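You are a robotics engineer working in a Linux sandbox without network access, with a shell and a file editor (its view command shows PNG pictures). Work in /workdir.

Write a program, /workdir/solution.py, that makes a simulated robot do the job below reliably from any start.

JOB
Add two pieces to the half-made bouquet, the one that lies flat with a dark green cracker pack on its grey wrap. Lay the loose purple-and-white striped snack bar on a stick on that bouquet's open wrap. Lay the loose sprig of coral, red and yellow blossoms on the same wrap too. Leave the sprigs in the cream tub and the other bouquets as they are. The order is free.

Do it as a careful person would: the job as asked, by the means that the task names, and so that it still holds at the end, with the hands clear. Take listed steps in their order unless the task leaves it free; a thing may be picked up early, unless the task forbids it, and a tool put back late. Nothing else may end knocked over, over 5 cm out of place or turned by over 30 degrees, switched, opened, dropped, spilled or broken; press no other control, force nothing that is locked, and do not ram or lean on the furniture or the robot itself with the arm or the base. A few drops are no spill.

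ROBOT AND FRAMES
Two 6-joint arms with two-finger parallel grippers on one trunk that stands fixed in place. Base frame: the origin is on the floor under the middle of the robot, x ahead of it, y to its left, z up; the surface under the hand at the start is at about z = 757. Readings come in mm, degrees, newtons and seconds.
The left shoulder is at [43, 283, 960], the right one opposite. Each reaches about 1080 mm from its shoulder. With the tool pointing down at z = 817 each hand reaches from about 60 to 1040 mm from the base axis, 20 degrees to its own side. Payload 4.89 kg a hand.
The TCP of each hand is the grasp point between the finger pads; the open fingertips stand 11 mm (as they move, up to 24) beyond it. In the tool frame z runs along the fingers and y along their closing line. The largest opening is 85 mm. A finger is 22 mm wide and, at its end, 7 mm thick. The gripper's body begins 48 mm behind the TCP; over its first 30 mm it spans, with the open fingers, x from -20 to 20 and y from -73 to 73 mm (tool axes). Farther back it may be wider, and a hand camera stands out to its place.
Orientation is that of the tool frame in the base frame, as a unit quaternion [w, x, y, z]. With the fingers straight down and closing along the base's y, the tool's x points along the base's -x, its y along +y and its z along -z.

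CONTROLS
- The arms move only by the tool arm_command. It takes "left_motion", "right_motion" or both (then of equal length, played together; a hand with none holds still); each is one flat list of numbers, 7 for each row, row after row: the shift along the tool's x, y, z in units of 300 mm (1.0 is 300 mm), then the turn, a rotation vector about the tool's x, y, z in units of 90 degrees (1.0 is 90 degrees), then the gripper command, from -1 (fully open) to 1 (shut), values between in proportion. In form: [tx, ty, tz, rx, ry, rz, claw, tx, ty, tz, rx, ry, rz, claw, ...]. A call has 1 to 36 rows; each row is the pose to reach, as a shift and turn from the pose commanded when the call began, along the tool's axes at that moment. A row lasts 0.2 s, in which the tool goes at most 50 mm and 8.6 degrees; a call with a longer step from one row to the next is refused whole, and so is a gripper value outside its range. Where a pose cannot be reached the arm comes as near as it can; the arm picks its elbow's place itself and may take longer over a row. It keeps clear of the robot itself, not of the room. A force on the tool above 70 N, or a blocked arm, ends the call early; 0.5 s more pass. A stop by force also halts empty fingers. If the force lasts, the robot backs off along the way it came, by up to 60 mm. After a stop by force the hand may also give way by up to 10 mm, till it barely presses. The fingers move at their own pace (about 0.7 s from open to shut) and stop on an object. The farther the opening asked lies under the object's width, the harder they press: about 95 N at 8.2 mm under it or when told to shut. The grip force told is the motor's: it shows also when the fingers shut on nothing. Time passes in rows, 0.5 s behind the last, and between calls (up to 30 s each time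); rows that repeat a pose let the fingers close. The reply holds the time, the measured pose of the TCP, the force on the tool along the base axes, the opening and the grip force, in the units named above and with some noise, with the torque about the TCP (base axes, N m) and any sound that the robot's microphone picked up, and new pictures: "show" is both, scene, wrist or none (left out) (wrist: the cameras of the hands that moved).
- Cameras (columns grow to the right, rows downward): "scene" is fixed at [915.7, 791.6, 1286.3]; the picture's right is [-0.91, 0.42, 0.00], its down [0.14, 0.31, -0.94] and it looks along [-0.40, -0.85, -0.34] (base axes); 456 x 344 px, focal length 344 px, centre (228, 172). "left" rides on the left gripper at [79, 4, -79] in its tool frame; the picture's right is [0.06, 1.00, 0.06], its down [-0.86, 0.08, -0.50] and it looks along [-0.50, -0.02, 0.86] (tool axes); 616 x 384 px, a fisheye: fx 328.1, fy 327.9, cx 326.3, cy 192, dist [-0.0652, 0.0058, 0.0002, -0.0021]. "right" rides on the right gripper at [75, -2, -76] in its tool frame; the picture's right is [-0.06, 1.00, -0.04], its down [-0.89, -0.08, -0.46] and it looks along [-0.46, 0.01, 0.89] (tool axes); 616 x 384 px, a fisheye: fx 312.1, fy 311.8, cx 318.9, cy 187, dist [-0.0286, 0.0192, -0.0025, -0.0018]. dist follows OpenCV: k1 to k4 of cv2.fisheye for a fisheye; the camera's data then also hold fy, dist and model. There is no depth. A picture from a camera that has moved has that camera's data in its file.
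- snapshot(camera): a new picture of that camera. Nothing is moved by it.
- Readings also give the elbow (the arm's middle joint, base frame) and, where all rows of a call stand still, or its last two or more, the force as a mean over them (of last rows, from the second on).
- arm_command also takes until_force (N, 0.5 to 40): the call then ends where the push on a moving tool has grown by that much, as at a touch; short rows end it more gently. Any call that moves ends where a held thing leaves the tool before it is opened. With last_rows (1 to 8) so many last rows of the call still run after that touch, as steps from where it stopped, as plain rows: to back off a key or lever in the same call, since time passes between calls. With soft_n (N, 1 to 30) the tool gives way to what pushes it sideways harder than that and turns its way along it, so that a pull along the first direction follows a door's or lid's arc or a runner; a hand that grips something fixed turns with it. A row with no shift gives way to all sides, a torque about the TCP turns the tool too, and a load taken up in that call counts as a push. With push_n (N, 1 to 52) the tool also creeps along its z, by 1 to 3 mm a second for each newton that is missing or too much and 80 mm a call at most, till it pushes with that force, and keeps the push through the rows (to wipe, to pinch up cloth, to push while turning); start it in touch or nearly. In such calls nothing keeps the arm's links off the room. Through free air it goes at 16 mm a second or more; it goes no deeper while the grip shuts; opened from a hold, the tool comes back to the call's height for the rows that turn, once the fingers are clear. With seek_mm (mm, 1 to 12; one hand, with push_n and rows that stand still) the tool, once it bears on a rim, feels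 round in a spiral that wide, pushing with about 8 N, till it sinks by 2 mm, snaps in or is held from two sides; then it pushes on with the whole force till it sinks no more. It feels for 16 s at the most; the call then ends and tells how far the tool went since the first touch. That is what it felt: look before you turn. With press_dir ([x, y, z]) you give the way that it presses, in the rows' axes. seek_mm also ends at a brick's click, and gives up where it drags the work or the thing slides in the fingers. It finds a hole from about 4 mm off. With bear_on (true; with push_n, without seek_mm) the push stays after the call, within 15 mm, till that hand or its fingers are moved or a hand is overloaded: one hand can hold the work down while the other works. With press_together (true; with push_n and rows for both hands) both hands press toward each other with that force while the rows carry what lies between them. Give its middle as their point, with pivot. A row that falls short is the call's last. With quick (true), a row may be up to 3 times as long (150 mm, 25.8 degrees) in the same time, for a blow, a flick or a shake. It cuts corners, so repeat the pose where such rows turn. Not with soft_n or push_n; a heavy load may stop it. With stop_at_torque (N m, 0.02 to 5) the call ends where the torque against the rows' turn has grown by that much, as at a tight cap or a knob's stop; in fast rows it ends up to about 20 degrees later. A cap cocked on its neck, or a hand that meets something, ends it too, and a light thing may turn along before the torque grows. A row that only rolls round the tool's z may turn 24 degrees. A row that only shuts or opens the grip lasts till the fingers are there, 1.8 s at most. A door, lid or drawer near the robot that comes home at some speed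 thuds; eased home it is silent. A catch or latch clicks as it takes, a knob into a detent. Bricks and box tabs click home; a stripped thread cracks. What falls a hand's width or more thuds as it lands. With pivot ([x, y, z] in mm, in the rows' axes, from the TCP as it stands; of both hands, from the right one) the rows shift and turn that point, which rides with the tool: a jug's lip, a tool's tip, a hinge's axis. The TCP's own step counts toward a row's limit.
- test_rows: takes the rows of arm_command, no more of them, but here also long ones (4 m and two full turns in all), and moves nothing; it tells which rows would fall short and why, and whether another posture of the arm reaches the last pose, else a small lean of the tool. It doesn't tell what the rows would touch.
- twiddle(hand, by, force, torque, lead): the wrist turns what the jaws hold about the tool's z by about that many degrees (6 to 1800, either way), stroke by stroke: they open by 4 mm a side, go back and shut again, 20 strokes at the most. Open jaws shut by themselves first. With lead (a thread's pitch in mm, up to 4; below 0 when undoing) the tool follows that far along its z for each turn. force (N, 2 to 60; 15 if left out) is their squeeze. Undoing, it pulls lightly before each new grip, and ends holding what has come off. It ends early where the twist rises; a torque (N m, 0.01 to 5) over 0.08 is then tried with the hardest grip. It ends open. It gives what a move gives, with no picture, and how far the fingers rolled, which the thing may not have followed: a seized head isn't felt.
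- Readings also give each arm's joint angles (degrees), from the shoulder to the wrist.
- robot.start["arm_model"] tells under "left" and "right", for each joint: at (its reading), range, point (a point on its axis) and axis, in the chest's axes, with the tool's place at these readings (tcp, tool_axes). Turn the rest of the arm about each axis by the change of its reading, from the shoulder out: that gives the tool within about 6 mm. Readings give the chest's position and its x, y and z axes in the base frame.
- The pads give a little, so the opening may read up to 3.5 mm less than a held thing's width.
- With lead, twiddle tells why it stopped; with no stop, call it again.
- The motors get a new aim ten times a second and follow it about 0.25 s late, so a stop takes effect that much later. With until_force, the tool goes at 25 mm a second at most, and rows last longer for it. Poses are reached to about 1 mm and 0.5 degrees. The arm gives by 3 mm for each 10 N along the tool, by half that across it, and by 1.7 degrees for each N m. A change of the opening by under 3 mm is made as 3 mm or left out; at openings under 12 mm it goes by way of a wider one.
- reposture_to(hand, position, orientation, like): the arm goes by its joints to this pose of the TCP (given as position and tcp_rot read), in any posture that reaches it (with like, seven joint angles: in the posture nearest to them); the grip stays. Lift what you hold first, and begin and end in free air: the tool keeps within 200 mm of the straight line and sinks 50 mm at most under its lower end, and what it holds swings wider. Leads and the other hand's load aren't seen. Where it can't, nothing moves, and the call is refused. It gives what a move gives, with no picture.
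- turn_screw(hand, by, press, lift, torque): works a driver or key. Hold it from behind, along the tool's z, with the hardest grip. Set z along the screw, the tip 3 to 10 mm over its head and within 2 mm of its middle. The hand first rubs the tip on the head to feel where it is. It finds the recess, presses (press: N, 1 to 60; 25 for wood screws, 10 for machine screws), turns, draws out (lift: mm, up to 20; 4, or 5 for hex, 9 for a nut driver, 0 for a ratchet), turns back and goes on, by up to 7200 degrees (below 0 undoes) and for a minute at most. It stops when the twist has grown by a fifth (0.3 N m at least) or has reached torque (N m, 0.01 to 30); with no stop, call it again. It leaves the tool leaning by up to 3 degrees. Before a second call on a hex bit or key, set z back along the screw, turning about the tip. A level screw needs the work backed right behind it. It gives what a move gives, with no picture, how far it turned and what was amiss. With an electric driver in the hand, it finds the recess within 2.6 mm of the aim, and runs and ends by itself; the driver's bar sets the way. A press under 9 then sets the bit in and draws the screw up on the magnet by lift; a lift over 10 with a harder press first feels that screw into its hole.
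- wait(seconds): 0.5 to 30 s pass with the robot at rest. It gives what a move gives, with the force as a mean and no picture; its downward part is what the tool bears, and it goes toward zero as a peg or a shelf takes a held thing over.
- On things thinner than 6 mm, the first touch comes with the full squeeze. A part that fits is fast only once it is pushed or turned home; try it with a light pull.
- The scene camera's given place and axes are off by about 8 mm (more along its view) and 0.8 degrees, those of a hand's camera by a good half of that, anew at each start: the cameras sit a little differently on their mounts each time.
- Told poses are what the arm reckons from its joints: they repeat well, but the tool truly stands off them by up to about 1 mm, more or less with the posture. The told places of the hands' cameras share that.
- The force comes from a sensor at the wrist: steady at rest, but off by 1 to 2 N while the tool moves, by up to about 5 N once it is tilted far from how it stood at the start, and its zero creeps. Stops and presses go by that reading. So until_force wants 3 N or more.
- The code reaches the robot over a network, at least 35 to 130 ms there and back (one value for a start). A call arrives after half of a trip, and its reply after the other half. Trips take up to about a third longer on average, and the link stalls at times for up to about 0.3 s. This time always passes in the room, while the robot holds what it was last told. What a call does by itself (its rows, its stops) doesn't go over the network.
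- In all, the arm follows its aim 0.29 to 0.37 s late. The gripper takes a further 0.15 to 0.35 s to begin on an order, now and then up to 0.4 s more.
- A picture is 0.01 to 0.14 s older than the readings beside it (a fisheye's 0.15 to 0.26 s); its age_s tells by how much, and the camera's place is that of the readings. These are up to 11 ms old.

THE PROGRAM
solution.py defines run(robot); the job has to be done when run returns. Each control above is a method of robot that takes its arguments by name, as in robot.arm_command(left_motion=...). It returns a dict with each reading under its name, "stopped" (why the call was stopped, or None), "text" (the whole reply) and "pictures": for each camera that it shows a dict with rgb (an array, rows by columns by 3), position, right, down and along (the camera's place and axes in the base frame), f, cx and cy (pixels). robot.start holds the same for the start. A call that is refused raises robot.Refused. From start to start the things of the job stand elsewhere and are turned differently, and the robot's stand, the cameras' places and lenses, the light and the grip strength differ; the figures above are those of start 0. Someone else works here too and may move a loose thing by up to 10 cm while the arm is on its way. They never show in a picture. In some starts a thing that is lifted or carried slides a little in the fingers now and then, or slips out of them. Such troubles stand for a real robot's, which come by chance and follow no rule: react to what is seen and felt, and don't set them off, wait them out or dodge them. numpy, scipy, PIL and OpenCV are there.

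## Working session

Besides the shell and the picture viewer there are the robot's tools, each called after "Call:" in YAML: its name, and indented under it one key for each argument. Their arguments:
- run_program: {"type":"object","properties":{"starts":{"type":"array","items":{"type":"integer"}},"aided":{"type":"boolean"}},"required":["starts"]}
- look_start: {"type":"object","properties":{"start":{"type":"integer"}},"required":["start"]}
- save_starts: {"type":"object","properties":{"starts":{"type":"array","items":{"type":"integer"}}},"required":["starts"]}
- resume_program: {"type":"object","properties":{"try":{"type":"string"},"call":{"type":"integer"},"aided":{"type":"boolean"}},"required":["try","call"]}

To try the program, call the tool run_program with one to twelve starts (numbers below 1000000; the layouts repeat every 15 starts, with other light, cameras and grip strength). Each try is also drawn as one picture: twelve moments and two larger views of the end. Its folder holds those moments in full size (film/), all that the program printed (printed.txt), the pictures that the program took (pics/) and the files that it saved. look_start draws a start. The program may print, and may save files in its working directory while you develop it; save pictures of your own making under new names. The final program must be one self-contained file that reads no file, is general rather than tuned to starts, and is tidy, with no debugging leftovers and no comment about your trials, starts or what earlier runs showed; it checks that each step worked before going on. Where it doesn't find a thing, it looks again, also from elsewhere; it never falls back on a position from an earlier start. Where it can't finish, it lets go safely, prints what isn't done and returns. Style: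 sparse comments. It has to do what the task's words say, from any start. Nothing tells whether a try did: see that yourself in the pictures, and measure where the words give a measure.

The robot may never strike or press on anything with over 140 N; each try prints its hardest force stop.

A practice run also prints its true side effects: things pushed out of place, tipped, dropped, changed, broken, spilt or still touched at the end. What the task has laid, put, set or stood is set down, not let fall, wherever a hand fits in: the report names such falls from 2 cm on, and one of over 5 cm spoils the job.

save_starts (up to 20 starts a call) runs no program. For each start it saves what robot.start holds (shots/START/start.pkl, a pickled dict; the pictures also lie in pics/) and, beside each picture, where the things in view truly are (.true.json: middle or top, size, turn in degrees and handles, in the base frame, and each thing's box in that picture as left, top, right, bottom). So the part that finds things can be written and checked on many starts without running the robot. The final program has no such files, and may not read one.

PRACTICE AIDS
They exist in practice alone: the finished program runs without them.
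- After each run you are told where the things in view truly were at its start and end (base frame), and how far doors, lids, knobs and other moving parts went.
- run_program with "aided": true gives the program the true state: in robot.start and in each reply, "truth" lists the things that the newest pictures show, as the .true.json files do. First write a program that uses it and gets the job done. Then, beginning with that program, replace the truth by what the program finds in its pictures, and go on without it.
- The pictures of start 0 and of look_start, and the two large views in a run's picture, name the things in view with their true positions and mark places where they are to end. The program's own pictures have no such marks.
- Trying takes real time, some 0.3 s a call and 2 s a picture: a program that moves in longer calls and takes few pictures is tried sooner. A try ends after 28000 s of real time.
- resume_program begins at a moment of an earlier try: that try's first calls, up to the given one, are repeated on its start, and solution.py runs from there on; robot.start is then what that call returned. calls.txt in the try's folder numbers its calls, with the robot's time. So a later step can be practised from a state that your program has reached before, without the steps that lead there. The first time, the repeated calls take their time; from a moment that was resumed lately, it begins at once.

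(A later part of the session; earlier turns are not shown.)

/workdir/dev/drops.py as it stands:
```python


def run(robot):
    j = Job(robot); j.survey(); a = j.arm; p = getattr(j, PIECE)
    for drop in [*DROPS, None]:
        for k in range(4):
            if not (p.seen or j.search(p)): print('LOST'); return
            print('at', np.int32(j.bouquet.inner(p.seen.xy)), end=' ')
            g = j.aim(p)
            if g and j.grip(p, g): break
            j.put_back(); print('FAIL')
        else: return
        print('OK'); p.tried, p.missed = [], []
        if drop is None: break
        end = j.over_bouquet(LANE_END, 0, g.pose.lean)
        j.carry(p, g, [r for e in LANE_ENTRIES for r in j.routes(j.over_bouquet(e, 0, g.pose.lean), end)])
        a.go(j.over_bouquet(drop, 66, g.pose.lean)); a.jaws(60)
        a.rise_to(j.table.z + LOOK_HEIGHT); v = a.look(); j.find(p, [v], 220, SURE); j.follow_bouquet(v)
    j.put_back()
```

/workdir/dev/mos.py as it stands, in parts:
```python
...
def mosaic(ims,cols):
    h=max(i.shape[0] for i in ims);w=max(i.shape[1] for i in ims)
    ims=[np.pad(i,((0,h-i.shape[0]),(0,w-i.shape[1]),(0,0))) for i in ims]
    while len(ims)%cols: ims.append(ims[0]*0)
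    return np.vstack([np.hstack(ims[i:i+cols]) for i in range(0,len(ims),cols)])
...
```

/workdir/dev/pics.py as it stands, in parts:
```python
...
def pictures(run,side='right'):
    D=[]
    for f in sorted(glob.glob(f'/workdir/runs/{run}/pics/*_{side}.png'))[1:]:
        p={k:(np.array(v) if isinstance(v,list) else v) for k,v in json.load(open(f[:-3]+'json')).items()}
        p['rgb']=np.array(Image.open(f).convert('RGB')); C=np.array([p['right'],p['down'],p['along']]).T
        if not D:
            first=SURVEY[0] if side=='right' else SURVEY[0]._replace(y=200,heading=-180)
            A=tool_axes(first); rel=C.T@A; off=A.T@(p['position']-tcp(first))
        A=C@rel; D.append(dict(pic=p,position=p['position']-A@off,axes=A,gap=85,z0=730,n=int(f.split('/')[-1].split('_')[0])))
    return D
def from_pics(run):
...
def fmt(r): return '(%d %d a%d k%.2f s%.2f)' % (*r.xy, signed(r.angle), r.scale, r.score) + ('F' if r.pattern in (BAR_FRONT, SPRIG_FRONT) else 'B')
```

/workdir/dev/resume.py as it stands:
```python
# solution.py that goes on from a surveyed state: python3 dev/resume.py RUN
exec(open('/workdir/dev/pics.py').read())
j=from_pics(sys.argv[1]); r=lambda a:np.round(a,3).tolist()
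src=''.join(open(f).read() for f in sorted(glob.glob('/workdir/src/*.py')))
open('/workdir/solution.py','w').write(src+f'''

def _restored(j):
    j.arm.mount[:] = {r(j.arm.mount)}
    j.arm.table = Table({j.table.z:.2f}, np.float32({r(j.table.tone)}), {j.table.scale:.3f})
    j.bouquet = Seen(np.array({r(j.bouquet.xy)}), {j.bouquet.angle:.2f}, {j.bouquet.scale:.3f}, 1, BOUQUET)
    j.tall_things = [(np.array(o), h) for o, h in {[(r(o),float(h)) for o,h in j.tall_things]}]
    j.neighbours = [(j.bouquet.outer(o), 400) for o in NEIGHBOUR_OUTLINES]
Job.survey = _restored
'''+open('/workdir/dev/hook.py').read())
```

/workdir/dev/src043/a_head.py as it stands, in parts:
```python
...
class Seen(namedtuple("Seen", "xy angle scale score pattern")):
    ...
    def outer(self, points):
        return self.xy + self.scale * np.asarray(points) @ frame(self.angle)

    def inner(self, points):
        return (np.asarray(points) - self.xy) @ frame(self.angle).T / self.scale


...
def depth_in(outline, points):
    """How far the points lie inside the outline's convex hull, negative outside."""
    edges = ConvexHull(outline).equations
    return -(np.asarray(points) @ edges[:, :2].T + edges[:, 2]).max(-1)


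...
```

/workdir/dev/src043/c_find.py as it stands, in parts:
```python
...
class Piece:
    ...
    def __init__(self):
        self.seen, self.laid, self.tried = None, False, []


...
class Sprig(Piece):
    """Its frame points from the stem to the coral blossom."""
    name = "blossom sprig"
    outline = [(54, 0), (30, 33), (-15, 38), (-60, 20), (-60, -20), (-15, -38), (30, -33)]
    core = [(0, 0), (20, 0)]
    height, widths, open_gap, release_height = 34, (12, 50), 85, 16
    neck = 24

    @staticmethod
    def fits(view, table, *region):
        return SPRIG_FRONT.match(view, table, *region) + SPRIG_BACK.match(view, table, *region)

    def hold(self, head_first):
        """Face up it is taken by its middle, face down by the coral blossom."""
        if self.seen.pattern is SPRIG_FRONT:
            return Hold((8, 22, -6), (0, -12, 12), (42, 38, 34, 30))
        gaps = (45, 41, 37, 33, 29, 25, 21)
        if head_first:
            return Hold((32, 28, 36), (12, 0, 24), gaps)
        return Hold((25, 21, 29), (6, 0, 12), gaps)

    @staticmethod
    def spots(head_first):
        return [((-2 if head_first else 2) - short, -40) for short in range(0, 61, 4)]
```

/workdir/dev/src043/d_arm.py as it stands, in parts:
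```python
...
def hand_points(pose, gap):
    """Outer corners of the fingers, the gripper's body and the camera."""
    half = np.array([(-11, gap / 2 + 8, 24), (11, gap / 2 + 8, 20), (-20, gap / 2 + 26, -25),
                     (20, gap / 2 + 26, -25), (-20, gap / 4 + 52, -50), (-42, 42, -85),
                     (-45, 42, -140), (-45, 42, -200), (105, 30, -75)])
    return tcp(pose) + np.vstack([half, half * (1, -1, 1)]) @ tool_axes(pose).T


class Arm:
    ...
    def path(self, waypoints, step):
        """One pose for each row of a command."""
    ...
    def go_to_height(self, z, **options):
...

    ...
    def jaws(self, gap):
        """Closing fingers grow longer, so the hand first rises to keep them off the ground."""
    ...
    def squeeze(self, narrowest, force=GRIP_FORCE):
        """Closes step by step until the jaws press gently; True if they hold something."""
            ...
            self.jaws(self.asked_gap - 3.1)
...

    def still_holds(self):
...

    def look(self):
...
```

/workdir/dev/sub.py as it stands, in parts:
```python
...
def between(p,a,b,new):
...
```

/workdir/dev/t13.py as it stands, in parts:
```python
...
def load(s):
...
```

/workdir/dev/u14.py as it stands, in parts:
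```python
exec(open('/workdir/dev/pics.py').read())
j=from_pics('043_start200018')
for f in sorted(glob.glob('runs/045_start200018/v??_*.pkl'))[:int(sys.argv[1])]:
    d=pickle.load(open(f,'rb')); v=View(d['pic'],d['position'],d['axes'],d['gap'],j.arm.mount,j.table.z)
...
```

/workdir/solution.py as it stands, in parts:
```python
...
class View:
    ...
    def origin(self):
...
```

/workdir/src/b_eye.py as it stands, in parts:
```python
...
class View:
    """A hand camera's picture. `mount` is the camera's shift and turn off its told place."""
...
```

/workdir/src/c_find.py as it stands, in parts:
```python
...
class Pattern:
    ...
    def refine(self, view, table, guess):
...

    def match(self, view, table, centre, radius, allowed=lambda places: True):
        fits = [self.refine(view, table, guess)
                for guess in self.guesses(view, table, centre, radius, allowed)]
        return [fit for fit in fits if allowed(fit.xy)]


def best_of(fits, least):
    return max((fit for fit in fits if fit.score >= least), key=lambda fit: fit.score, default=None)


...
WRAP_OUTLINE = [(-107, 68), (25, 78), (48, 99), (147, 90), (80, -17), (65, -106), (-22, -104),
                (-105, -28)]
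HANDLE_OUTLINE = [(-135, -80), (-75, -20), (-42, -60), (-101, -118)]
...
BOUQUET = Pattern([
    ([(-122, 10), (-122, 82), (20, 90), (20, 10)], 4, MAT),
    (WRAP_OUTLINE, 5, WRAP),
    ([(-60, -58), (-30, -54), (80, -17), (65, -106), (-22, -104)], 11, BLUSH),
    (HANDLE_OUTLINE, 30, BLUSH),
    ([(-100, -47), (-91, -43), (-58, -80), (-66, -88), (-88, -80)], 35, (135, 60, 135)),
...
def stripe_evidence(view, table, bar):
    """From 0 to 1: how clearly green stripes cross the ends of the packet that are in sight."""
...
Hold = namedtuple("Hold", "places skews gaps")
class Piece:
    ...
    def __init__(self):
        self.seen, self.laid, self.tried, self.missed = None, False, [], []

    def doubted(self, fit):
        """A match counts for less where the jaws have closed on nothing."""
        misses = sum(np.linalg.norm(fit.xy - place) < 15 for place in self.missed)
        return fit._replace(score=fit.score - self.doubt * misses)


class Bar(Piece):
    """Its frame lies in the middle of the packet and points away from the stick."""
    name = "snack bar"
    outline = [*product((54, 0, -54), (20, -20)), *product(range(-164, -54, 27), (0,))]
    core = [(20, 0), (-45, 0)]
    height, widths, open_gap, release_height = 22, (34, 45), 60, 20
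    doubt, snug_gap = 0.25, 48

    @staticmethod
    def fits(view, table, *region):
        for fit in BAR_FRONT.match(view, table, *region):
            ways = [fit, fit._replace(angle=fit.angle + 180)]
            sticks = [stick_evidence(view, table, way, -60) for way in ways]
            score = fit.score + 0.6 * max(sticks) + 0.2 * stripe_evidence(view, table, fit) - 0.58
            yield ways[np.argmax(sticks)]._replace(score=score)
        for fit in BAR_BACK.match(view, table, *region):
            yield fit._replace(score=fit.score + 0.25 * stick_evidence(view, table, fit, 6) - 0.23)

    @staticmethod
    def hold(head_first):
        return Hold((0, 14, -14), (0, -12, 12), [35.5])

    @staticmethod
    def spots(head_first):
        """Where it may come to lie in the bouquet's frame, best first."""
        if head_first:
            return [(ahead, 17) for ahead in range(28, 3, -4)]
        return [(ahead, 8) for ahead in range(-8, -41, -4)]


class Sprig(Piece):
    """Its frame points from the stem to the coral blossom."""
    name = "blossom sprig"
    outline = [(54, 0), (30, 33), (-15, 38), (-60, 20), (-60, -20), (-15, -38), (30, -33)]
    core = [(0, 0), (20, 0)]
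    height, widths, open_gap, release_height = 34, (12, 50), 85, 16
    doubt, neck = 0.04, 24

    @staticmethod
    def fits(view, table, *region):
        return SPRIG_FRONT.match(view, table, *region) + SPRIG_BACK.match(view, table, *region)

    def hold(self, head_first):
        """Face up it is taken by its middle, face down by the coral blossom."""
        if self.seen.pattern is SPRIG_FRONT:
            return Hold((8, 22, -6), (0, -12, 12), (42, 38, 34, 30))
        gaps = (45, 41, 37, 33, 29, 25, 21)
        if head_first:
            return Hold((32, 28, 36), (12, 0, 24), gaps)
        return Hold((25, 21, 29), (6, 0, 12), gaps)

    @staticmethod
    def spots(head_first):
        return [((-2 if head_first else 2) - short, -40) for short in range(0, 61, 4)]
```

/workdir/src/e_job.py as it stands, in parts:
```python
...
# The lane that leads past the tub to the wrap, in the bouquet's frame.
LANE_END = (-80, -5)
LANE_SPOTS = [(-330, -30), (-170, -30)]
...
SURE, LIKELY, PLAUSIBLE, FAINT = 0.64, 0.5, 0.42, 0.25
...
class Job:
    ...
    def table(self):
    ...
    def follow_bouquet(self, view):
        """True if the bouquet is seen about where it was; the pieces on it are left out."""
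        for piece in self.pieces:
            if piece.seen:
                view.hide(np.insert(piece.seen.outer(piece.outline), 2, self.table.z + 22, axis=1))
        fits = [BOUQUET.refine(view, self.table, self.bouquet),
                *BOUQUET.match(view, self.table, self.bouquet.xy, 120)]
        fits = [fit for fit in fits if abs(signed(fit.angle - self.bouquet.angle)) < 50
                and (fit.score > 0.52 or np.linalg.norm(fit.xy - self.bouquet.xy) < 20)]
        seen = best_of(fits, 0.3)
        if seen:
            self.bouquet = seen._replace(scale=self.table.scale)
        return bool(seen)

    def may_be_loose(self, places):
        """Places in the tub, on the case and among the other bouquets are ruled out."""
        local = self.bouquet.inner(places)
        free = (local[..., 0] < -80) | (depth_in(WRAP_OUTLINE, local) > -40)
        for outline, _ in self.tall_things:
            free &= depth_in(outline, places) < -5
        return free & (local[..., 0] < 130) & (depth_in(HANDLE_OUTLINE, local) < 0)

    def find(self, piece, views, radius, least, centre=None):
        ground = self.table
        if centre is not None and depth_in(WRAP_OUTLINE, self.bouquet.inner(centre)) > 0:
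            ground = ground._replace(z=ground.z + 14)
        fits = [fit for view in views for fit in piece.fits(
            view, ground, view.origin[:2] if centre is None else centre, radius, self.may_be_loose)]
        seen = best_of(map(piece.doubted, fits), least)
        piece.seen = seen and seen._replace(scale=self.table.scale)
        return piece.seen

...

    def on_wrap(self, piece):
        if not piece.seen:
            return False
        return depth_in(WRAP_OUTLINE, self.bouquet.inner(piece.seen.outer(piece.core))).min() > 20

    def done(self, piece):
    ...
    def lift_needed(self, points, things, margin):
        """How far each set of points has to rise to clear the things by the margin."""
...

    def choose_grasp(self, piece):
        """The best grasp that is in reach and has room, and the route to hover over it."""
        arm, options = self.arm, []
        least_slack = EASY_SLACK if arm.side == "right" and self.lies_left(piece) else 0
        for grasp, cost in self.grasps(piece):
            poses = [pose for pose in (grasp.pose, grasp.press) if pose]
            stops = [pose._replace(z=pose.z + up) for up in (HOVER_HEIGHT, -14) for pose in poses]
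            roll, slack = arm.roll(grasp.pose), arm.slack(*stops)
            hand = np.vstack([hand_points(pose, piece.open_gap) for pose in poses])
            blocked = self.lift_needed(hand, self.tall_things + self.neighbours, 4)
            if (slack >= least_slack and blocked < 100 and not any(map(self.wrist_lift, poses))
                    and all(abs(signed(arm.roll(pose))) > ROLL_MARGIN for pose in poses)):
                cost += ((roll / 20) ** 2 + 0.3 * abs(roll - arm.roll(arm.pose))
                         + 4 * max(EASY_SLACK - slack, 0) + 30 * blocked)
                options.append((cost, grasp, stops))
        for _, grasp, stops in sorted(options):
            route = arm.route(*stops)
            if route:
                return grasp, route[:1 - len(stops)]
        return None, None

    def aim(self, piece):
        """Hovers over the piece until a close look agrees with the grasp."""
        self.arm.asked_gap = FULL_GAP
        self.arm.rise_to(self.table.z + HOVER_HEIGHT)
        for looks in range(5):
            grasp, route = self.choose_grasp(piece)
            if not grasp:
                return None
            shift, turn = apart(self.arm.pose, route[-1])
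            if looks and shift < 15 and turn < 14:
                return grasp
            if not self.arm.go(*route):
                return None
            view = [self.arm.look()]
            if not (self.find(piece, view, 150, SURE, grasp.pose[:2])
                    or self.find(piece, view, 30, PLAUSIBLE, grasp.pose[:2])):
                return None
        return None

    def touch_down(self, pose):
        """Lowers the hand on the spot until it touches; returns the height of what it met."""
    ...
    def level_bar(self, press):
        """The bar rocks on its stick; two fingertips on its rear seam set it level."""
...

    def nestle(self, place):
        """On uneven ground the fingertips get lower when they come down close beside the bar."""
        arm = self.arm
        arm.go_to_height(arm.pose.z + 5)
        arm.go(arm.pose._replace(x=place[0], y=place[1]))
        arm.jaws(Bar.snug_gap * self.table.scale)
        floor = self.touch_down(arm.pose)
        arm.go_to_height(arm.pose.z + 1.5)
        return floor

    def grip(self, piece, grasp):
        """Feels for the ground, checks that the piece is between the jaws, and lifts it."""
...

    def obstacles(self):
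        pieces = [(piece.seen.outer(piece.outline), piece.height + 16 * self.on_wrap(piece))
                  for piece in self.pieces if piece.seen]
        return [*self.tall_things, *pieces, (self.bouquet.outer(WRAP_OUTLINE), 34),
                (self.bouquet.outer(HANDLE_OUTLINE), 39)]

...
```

Call:
resume_program:
  try: "043_start200011"
  call: 26

```text
start 200011: the program ran to its end; ended at 640 s after 426 calls; force stops 0; side effects: none; picture: runs/047_start200011/film.png
truly, at the start (base frame, mm): coconut bar on a stick middle [309.0, -82.0, 667.0], turned 178.0 degrees; half-made bouquet middle [912.0, -34.0, 681.0], turned -23.0 degrees; coral blossom sprig middle [482.0, -112.0, 673.0], turned -135.0 degrees; dark grey film offcut middle [661.0, -349.0, 661.0], its own corners [[646.0, -333.0, 661.0], [656.0, -370.0, 661.0], [676.0, -365.0, 661.0], [666.0, -328.0, 661.0]], 100% lying open; card trimming middle [646.0, -314.0, 663.0], turned 61.0 degrees; card trimming middle [635.0, -314.0, 663.0], turned 84.0 degrees; orange carrying handle middle [510.0, -289.0, 724.0], turned to -0.0 degrees (shut 0.0, open 95.0); cream film offcut middle [621.0, -304.0, 661.0], its own corners [[612.0, -292.0, 661.0], [623.0, -319.0, 661.0], [631.0, -316.0, 661.0], [620.0, -289.0, 661.0]], 100% lying open; card trimming middle [637.0, -293.0, 663.0], turned -10.0 degrees; card trimming middle [656.0, -285.0, 663.0], turned -69.0 degrees; grey film offcut middle [657.0, -290.0, 661.0], its own corners [[638.0, -269.0, 661.0], [649.0, -317.0, 661.0], [676.0, -311.0, 661.0], [665.0, -263.0, 661.0]], 100% lying open; card trimming middle [656.0, -283.0, 664.0], turned 4.0 degrees; craft case lid middle [500.0, -290.0, 714.0], turned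 to -0.0 degrees (shut 0.0, open 112.0); card trimming middle [633.0, -270.0, 663.0], turned -18.0 degrees; pink film offcut middle [620.0, -268.0, 661.0], its own corners [[614.0, -262.0, 661.0], [617.0, -277.0, 661.0], [627.0, -274.0, 661.0], [623.0, -259.0, 661.0]], 100% lying open; blue tape dispenser middle [821.0, -417.0, 670.0], turned -85.0 degrees
truly, at the end (base frame, mm): coconut bar on a stick middle [811.0, -82.0, 676.0], turned -39.0 degrees; half-made bouquet middle [935.0, -46.0, 682.0], turned -32.0 degrees; coral blossom sprig middle [482.0, -112.0, 673.0], turned -135.0 degrees; jasmine sprig middle [799.0, 51.0, 715.0], turned 23.0 degrees; short skewer middle [851.0, -42.0, 662.0], turned -166.0 degrees; short skewer middle [829.0, -33.0, 662.0], turned -145.0 degrees; lobed leaf sprig middle [766.0, 31.0, 707.0], turned 16.0 degrees; long foliage bunch middle [767.0, 48.0, 679.0], turned -67.0 degrees; lilac blossom sprig middle [791.0, 95.0, 708.0], turned -55.0 degrees; cream flower tub middle [757.0, 73.0, 702.0], turned -66.0 degrees; spare owl topper middle [935.0, -135.0, 661.0], turned 17.0 degrees; pink play banknote middle [757.0, -143.0, 661.0], its own corners [[683.0, -161.0, 661.0], [719.0, -209.0, 661.0], [831.0, -125.0, 661.0], [795.0, -77.0, 661.0]], 100% lying open; white blossom sprig middle [749.0, 101.0, 695.0], turned 57.0 degrees; short foliage bunch middle [775.0, 112.0, 675.0], turned -66.0 degrees; clear tape roll middle [922.0, -187.0, 666.0], turned -85.0 degrees; half-hidden play banknote middle [1009.0, -67.0, 661.0], its own corners [[933.0, -59.0, 661.0], [951.0, -116.0, 661.0], [1084.0, -76.0, 661.0], [1067.0, -18.0, 661.0]], 100% lying open
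truly, parts that move: orange carrying handle turns from 0 (shut) to 95 (open) degrees: -0 at the start, -0 to -0 on the way, -0 at the end; craft case lid turns from 0 (shut) to 112 (open) degrees: -0 at the start, -0 to -0 on the way, -0 at the end; orange clasp turns from 0 (shut) to 80 (open) degrees: -0 at the start, -0 to -0 on the way, -0 at the end
rN barN barN bar(308 -131 a-91 s0.88) at [-680  194] bar(307 -129 a-91 s1.14) aim(h268 l30 nat0) touch6.3 touch-0.3 bar(307 -128 a-91 s0.73) grip 35mm 37N OK
bar(845 -65 a38 s1.01) bq(912 -34 a25 s0.67) at [-85   0] bar(845 -64 a39 s1.01) aim(h39 l30 nat0) touch12.8 touch6.3 bar(844 -65 a38 s0.55) touch10.9 grip[t138 [846 -64 675  39  30] ] 24mm 18N FAIL
at [-86   0] bar(844 -63 a41 s1.02) aim(h41 l30 nat0) touch12.3 touch6.6 bar(843 -62 a40 s0.53) touch9.9 grip[t181 [844 -62 672  41  30]  the held thing left the tool;] 30mm 2N FAIL
at [-85   4] bar(845 -57 a45 s0.75) aim(h45 l30 nat14) touch12.2 touch6.2 barN grip[t211 [855 -49 665  45  30] ] 60mm 0N FAIL
bar(844 -57 a45 s0.77) at [-82   9] bar(844 -56 a45 s0.79) aim(h45 l30 nat-14) touch11.6 touch11.9 bar(841 -61 a44 s0.31) touch5.0 grip 34mm 29N OK
bar(835 -62 a42 s1.02) bq(917 -35 a22 s0.74) at [-99   6] bar(836 -62 a42 s0.95) aim(h42 l30 nat0) touch11.4 touch9.8 bar(836 -63 a42 s0.54) touch3.7 grip 35mm 30N OK
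bar(823 -68 a33 s1.00) bq(916 -35 a22 s0.71) at [-114    4] bar(824 -68 a32 s1.02) aim(h32 l30 nat0) touch9.3 touch-0.4 bar(823 -70 a31 s0.56) grip 35mm 36N OK
bar(854 -59 a30 s0.96) bq(917 -31 a20 s0.73) at [-80  -4] bar(855 -59 a30 s0.99) aim(h30 l30 nat0) touch13.8 touch9.4 bar(854 -61 a28 s0.57) touch6.9 grip 34mm 30N OK
bar(840 -60 a32 s1.00) bq(917 -33 a20 s0.69) at [-94   1] bar(841 -60 a32 s0.99) aim(h32 l30 nat0) touch12.1 touch16.8 bar(840 -61 a30 s0.61) touch7.5 grip 34mm 23N OK
bar(838 -59 a37 s0.96) bq(918 -34 a19 s0.74) at [-96   2] bar(838 -60 a37 s0.96) aim(h37 l30 nat0) touch11.8 touch13.5 bar(837 -62 a35 s0.64) touch5.9 grip 34mm 28N OK
bar(873 -54 a30 s1.07) bq(918 -35 a19 s0.72) at [-56  -4] bar(874 -53 a30 s1.03) aim(h30 l30 nat0) touch15.8 touch13.9 bar(873 -54 a28 s0.60) touch6.7 grip 34mm 30N OK
bar(837 -41 a41 s0.97) bq(919 -36 a19 s0.64) at [-91  24] bar(838 -41 a42 s0.99) aim(h42 l30 nat-14) touch12.1 touch1.5 bar(853 -48 a83 s0.31) grip[t561 [829 -49 660  43  29] ] 60mm 0N FAIL
at [-76  11] bar(840 -41 a45 s0.86) bar(839 -42 a44 s0.87) aim(h44 l36 nat0) touch12.1 touch4.3 bar(857 -51 a81 s0.33) grip[t592 [839 -42 664  44  36] ] 60mm 0N FAIL
at [-73   6] bar(842 -43 a48 s0.95) bar(842 -44 a47 s0.94) aim(h47 l30 nat0) touch11.5 touch3.3 bar(859 -51 a85 s0.32) grip[t623 [841 -43 662  47  30] ] 60mm 0N FAIL
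at [-71   6] bar(843 -45 a49 s0.93) bar(842 -45 a49 s1.03) bar(843 -45 a48 s0.96) bar(842 -45 a49 s1.02) bar(843 -45 a48 s0.97) aimN[t639 [850 -36 776  49  30] ] FAIL
```

```bash
cd /workdir && R=runs/047_start200011; python3 - <<'E'
import glob,pickle,cv2,sys
sys.path.insert(0,'dev'); from mos import mosaic
ims=[]
for f in sorted(glob.glob('runs/047_start200011/v*grip.pkl'))[1:]:
    im=pickle.load(open(f,'rb'))['pic']['rgb'][90:,130:500,::-1].copy(); cv2.putText(im,f[-12:-4],(4,14),0,.5,(0,255,255),1); ims.append(im)
cv2.imwrite('t.png',mosaic(ims,5))
E
```

```text
(no output)
```

View /workdir/t.png

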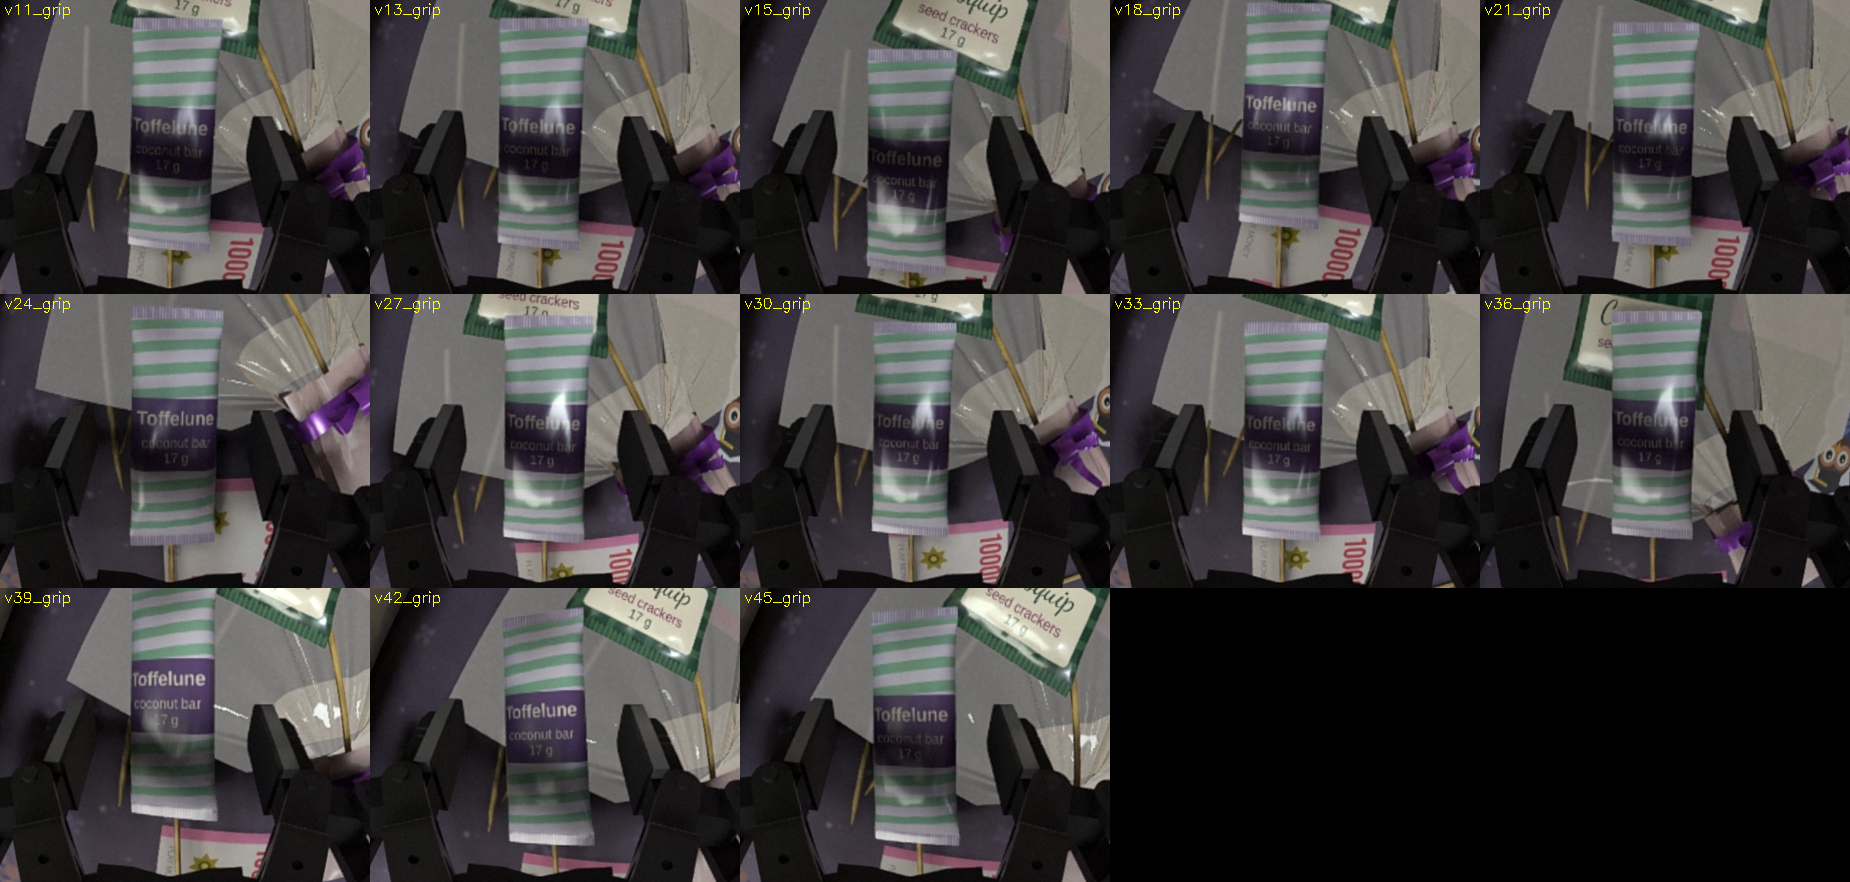

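```bash
cd /workdir && python3 - <<'E'
import sys; sys.path.insert(0,'dev'); from sub import sub, between
sub('src/c_find.py',
('''    doubt, snug_gap = 0.25, 48
''',''),
('''    doubt, neck = 0.04, 24
''','''    neck = 24
'''),
('''        self.seen, self.laid, self.tried, self.missed = None, False, [], []

    def doubted(self, fit):
        """A match counts for less where the jaws have closed on nothing."""
        misses = sum(np.linalg.norm(fit.xy - place) < 15 for place in self.missed)
        return fit._replace(score=fit.score - self.doubt * misses)
''','''        self.seen, self.laid, self.tried = None, False, []
'''),
('''    height, widths, open_gap, release_height = 22, (34, 45), 60, 20
''','''    height, widths, open_gap, snug_gap, release_height = 22, (34, 45), 60, 51, 20
'''),
('''    height, widths, open_gap, release_height = 34, (12, 50), 85, 16
''','''    height, widths, open_gap, snug_gap, release_height = 34, (12, 50), 85, 76, 16
'''),
('Hold((0, 14, -14), (0','Hold((0, 14, -14, 26, -26), (0'))
sub('src/e_job.py',
('best_of(map(piece.doubted, fits), least)','best_of(fits, least)'),
('LANE_END = (-80, -5)','LANE_END = (-118, 5)'),
('''        if centre is not None and depth_in(WRAP_OUTLINE, self.bouquet.inner(centre)) > 0:
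            ground = ground._replace(z=ground.z + 14)
''','''        if centre is not None:
            ground = ground._replace(z=ground.z + np.clip(self.depth_in_wrap(centre) / 5, 0, 12))
'''),
('''    def on_wrap(self, piece):
        if not piece.seen:
            return False
        return depth_in(WRAP_OUTLINE, self.bouquet.inner(piece.seen.outer(piece.core))).min() > 20
''','''    def depth_in_wrap(self, places):
        return depth_in(WRAP_OUTLINE, self.bouquet.inner(places))

    def on_wrap(self, piece):
        return bool(piece.seen) and self.depth_in_wrap(piece.seen.outer(piece.core)).min() > 20
'''),
('''(local[..., 0] < -80) | (depth_in(WRAP_OUTLINE, local) > -40)''','''(local[..., 0] < -80) | (self.depth_in_wrap(places) > -40)'''),
('''            if looks and shift < 15 and turn < 14:''','''            if shift < 15 * looks and turn < 14 * looks:'''),
('''    def choose_grasp(self, piece):
        """The best grasp that is in reach and has room, and the route to hover over it."""
        arm, options = self.arm, []
''','''    def opening(self, piece):
        """On and by the uneven wrap the fingertips have to come down close beside the piece."""
        if self.depth_in_wrap(piece.seen.xy) > -40:
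            return piece.snug_gap * self.table.scale
        return piece.open_gap

    def choose_grasp(self, piece):
        """The best grasp that is in reach and has room, and the route to hover over it."""
        arm, options, gap = self.arm, [], self.opening(piece)
        things = [*self.tall_things, *self.neighbours, (self.bouquet.outer(HANDLE_OUTLINE), 12)]
'''),
('''hand_points(pose, piece.open_gap) for pose in poses])
            blocked = self.lift_needed(hand, self.tall_things + self.neighbours, 4)''','''hand_points(pose, gap) for pose in poses])
            blocked = self.lift_needed(hand, things, 4)'''))
between('src/e_job.py','    def nestle(self','    def obstacles(self','''    def straddle(self, piece, pose):
        """Sets the open jaws down on both sides of the piece; returns the height of the ground."""
        arm, aimed = self.arm, piece.seen
        for corrected in (False, True):
            floor = self.touch_down(pose)
            if floor is None or floor > self.table.z + 30:
                piece.tried.append(pose)
                return None
            arm.go_to_height(arm.pose.z + (2.0 if self.depth_in_wrap(pose[:2]) > -20 else 1.0))
            if not self.find(piece, [arm.look()], 25, FAINT, aimed.xy):
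                return None
            ahead, left = aimed.inner(piece.seen.xy)
            if abs(ahead) > 14 or abs(left) > 9:
                return None
            if corrected or floor < self.table.z + 7 or abs(left) < 1.5:
                return floor
            x, y = pose[:2] + aimed.outer((0, left)) - aimed.xy
            pose = pose._replace(x=x, y=y)
            arm.go_to_height(arm.pose.z + 6)

    def grip(self, piece, grasp):
        """True if the piece was taken and lifted."""
        arm = self.arm
        piece.tried.append(grasp.pose)
        if grasp.press:
            self.level_bar(grasp.press)
        arm.jaws(self.opening(piece))
        floor = self.straddle(piece, grasp.pose)
        if floor is None:
            return False
        self.taken_from = grasp.pose._replace(z=floor)
        for gap in grasp.gaps:
            arm.jaws(gap * self.table.scale)
        narrowest, widest = np.multiply(piece.widths, self.table.scale)
        seated = arm.squeeze(narrowest - 5) and narrowest < arm.gap < widest
        if seated and arm.go_to_height(floor + 25, step=15) and arm.still_holds():
            piece.seen, piece.laid = None, False
            return True
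        return False

''')
E
cat > dev/u15.py <<'E'
exec(open('/workdir/dev/pics.py').read())
for run,base in (('047_start200011','043_start200011'),('045_start200018','043_start200018')):
    j=from_pics(base); out=[]
    for f in sorted(glob.glob(f'runs/{run}/v??_*.pkl'))[:46 if run<'046' and 0 or run>'046' else 15]:
        d=pickle.load(open(f,'rb')); v=View(d['pic'],d['position'],d['axes'],d['gap'],j.arm.mount,j.table.z)
        if 'grip' in f or 'aim' in f:
            s=j.find(j.bar,[v],25,0,d['position'][:2]+5*d['axes'][:2,0]); out.append(f.split('/')[-1][1:5]+(fmt(s)+'%.2f'%stripe_evidence(v,j.table,s) if s else '-'))
    print(*out)
E
python3 dev/u15.py
```

```text
07_a(307 -129 a-91 k0.86 s1.14)F1.00 08_g(307 -128 a-91 k0.86 s0.73)F1.00 10_a(845 -65 a38 k0.86 s1.02)F1.00 11_g(843 -66 a37 k0.86 s0.58)F1.00 12_a(844 -63 a40 k0.86 s1.04)F1.00 13_g(842 -64 a39 k0.86 s0.57)F1.00 14_a(845 -57 a45 k0.86 s1.01)F1.00 15_g(845 -57 a43 k0.86 s0.52)F1.00 17_a(845 -57 a45 k0.86 s1.05)F1.00 18_g(841 -61 a44 k0.86 s0.61)F1.00 20_a(836 -62 a42 k0.86 s0.97)F1.00 21_g(834 -64 a42 k0.86 s0.59)F1.00 23_a(824 -68 a32 k0.86 s1.02)F1.00 24_g(823 -70 a31 k0.86 s0.56)F1.00 26_a(854 -59 a30 k0.86 s1.00)F1.00 27_g(853 -62 a27 k0.86 s0.58)F1.00 29_a(841 -60 a32 k0.86 s1.02)F1.00 30_g(839 -62 a29 k0.86 s0.65)F1.00 32_a(838 -60 a37 k0.86 s0.97)F1.00 33_g(836 -63 a35 k0.86 s0.68)F1.00 35_a(874 -53 a30 k0.86 s1.04)F1.00 36_g(873 -54 a28 k0.86 s0.60)F1.00 38_a(838 -41 a42 k0.86 s1.01)F1.00 39_g(854 -49 a83 k0.86 s0.36)F0.39 40_a(840 -42 a44 k0.86 s0.88)F1.00 41_a(839 -42 a44 k0.86 s0.89)F1.00 42_g(841 -44 a47 k0.86 s0.56)F1.00 43_a(842 -44 a48 k0.86 s0.96)F1.00 44_a(841 -44 a47 k0.86 s0.96)F1.00 45_g(841 -46 a48 k0.86 s0.57)F1.00 46_a(843 -45 a49 k0.86 s0.95)F1.00
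02_a(823 -131 a31 k0.88 s0.79)F1.00 03_g(821 -132 a29 k0.88 s0.45)F1.00 04_a(814 -115 a29 k0.88 s0.77)F1.00 05_a(814 -116 a29 k0.88 s0.76)F1.00 06_g(814 -118 a28 k0.88 s0.43)F1.00 07_a(808 -106 a30 k0.88 s0.67)F1.00 10_a(807 -105 a32 k0.88 s0.70)F1.00 11_g(807 -106 a36 k0.88 s0.50)F1.00 14_a(806 -105 a35 k0.88 s0.67)F1.00 15_g(805 -106 a38 k0.88 s0.41)F1.00
```

```bash
cd /workdir && python3 - <<'E'
import sys; sys.path.insert(0,'dev'); from sub import sub, between
sub('src/c_find.py',
('''    def match(self, view, table, centre, radius, allowed=lambda places: True):
        fits = [self.refine(view, table, guess)
                for guess in self.guesses(view, table, centre, radius, allowed)]
''','''    def match(self, view, table, centre, radius, allowed=lambda places: True, last=None):
        """The fits round the centre, and the one that follows from where it was last seen."""
        guesses = list(self.guesses(view, table, centre, radius, allowed))
        if last and last.pattern is self:
            guesses.append(last)
        fits = [self.refine(view, table, guess) for guess in guesses]
'''))
sub('src/e_job.py',
('''        fits = [BOUQUET.refine(view, self.table, self.bouquet),
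                *BOUQUET.match(view, self.table, self.bouquet.xy, 120)]
''','''        fits = BOUQUET.match(view, self.table, self.bouquet.xy, 120, last=self.bouquet)
'''),
('''        fits = [fit for view in views for fit in piece.fits(
            view, ground, view.origin[:2] if centre is None else centre, radius, self.may_be_loose)]
''','''        fits = [fit for view in views
                for fit in piece.fits(view, ground, view.origin[:2] if centre is None else centre,
                                      radius, self.may_be_loose, piece.seen)]
'''))
E
python3 dev/resume.py 043_start200013 && cat dev/drops.py >> solution.py && echo "PIECE='bar'; DROPS=[(-118,5),(-90,5),(-75,0),(-60,5),(-150,-20),(-30,10),(-90,15),(20,17)]" >> solution.py; sed -n 26p runs/043_start200013/calls.txt
```

```text
26 25.1 s snapshot
```

Call:
resume_program:
  try: "043_start200013"
  call: 26

```text
start 200013: the program ran to its end; ended at 415 s after 279 calls; force stops 0; side effects: the hand isn't clear of bar pick; picture: runs/048_start200013/film.png
truly, at the start (base frame, mm): coconut bar on a stick middle [482.0, 132.0, 774.0], turned -20.0 degrees; half-made bouquet middle [998.0, -201.0, 789.0], turned -30.0 degrees; coral blossom sprig middle [347.0, -195.0, 780.0], turned 104.0 degrees; orange carrying handle middle [507.0, -450.0, 838.0], turned to -0.0 degrees (shut 0.0, open 95.0); craft case lid middle [498.0, -456.0, 826.0], turned to -0.0 degrees (shut 0.0, open 112.0); orange clasp middle [451.0, -487.0, 810.0], turned to -0.0 degrees (shut 0.0, open 80.0); craft case middle [497.0, -457.0, 792.0], turned -57.0 degrees; beige film offcut middle [636.0, -397.0, 766.0], its own corners [[627.0, -383.0, 766.0], [631.0, -413.0, 766.0], [645.0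, -412.0, 766.0], [641.0, -381.0, 766.0]], 100% lying open; card trimming middle [649.0, -371.0, 768.0], turned 65.0 degrees; pink film offcut middle [639.0, -431.0, 766.0], its own corners [[633.0, -423.0, 766.0], [635.0, -440.0, 766.0], [646.0, -439.0, 766.0], [644.0, -421.0, 766.0]], 100% lying open; card trimming middle [668.0, -360.0, 768.0], turned 30.0 degrees; card trimming middle [667.0, -414.0, 769.0], turned -7.0 degrees; cream film offcut middle [638.0, -470.0, 766.0], its own corners [[632.0, -454.0, 766.0], [636.0, -487.0, 766.0], [645.0, -486.0, 766.0], [641.0, -452.0, 766.0]], 100% lying open; card trimming middle [677.0, -384.0, 768.0], turned -54.0 degrees; green film offcut middle [679.0, -392.0, 767.0], its own corners [[661.0, -371.0, 766.0], [669.0, -416.0, 766.0], [697.0, -412.0, 766.0], [689.0, -366.0, 766.0]], 100% lying open; card trimming middle [655.0, -460.0, 768.0], turned -16.0 degrees
truly, at the end (base frame, mm): coconut bar on a stick middle [913.0, -219.0, 783.0], turned -45.0 degrees; half-made bouquet middle [1001.0, -195.0, 791.0], turned -29.0 degrees; coral blossom sprig middle [347.0, -195.0, 780.0], turned 104.0 degrees; short skewer middle [927.0, -211.0, 767.0], turned -165.0 degrees; short skewer middle [898.0, -192.0, 767.0], turned -143.0 degrees; jasmine sprig middle [880.0, -91.0, 827.0], turned 17.0 degrees; lobed leaf sprig middle [841.0, -114.0, 822.0], turned 2.0 degrees; long foliage bunch middle [844.0, -90.0, 787.0], turned -73.0 degrees; spare owl topper middle [1012.0, -317.0, 767.0], turned 11.0 degrees; lilac blossom sprig middle [876.0, -40.0, 820.0], turned -61.0 degrees; half-hidden play banknote middle [1104.0, -250.0, 766.0], its own corners [[1019.0, -231.0, 766.0], [1032.0, -298.0, 766.0], [1188.0,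 -269.0, 766.0], [1175.0, -202.0, 766.0]], 100% lying open; pink play banknote middle [825.0, -301.0, 767.0], its own corners [[739.0, -304.0, 766.0], [768.0, -366.0, 766.0], [911.0, -298.0, 766.0], [882.0, -236.0, 766.0]], 100% lying open; cream flower tub middle [836.0, -61.0, 813.0], turned -72.0 degrees; blue greeting topper middle [1127.0, -155.0, 769.0], turned 36.0 degrees; small blue topper middle [1077.0, -57.0, 766.0], turned 14.0 degrees; short foliage bunch middle [861.0, -19.0, 782.0], turned -72.0 degrees
truly, parts that move: orange carrying handle turns from 0 (shut) to 95 (open) degrees: -0 at the start, -0 to -0 on the way, -0 at the end; craft case lid turns from 0 (shut) to 112 (open) degrees: -0 at the start, -0 to -0 on the way, -0 at the end; orange clasp turns from 0 (shut) to 80 (open) degrees: -0 at the start, -0 to -0 on the way, -0 at the end
z766.2 S0.98 bq(998 -202 a19 s1.00) tall2[[497, -455], [834, -62]]
barN barN barN barN bar(500 184 a70 s0.97) at [-343  546] bar(499 183 a70 s0.97) aim(h70 l30 nat0) touch8.3 touch0.7 bar(499 181 a70 s0.58) grip 40mm 34N OK
bar(881 -227 a36 s1.00) bq(997 -200 a18 s0.73) at [-121   11] bar(880 -228 a35 s0.93) aim(h35 l30 nat0) touch11.3 touch0.5 bar(881 -231 a39 s0.50) grip 39mm 28N OK
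bar(901 -210 a33 s0.98) bq(996 -198 a18 s0.75) at [-96  19] bar(901 -211 a32 s0.87) aim(h32 l30 nat0) touch14.6 touch5.0 bar(899 -213 a31 s0.47) grip 38mm 32N OK
bar(924 -230 a31 s0.99) bq(998 -199 a18 s0.70) at [-81  -6] bar(925 -229 a31 s0.77) aim(h31 l36 nat26) touch17.4 touch10.6 bar(925 -230 a29 s0.45) grip 39mm 28N OK
bar(920 -228 a31 s0.86) bq(998 -199 a18 s0.71) at [-85  -2] bar(920 -227 a32 s0.81) aim(h32 l30 nat26) touch16.3 touch7.7 bar(920 -228 a32 s0.35) grip 39mm 28N OK
bar(855 -292 a35 s0.90) bq(999 -199 a18 s0.77) at [-169  -44] bar(855 -291 a33 s0.85) aim(h33 l30 nat0) touch8.4 touch0.7 bar(853 -292 a33 s0.55) grip 40mm 31N OK
bar(962 -196 a31 s0.86) bq(998 -198 a17 s0.59) at [-34  13] bar(965 -195 a31 s0.80) aim(h43 l36 nat0) touch21.4 touch21.2 bar(962 -196 a27 s0.47) grip[t296 [ 965 -195  789   42   36] ] 25mm 2N FAIL
at [-34  12] bar(962 -193 a41 s0.75) aim(h41 l48 nat0) touch21.5 touch20.4 bar(963 -193 a42 s0.52) grip[t329 [ 962 -193  787   40   47] ] 26mm 1N FAIL
at [-32  15] bar(959 -189 a41 s0.72) bar(960 -190 a41 s0.77) aim(h41 l42 nat14) touch20.9 touch19.8 bar(959 -191 a38 s0.49) grip[t366 [ 969 -181  788   41   41] ] 26mm 7N FAIL
at [-36  18] bar(955 -187 a42 s0.87) bar(956 -187 a43 s0.77) aim(h43 l36 nat0) touch20.3 touch19.8 bar(953 -187 a38 s0.50) touch19.2 bar(953 -186 a37 s0.48) grip[t412 [ 955 -186  788   43   36]  the held thing left the tool;] 26mm 0N FAIL
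```

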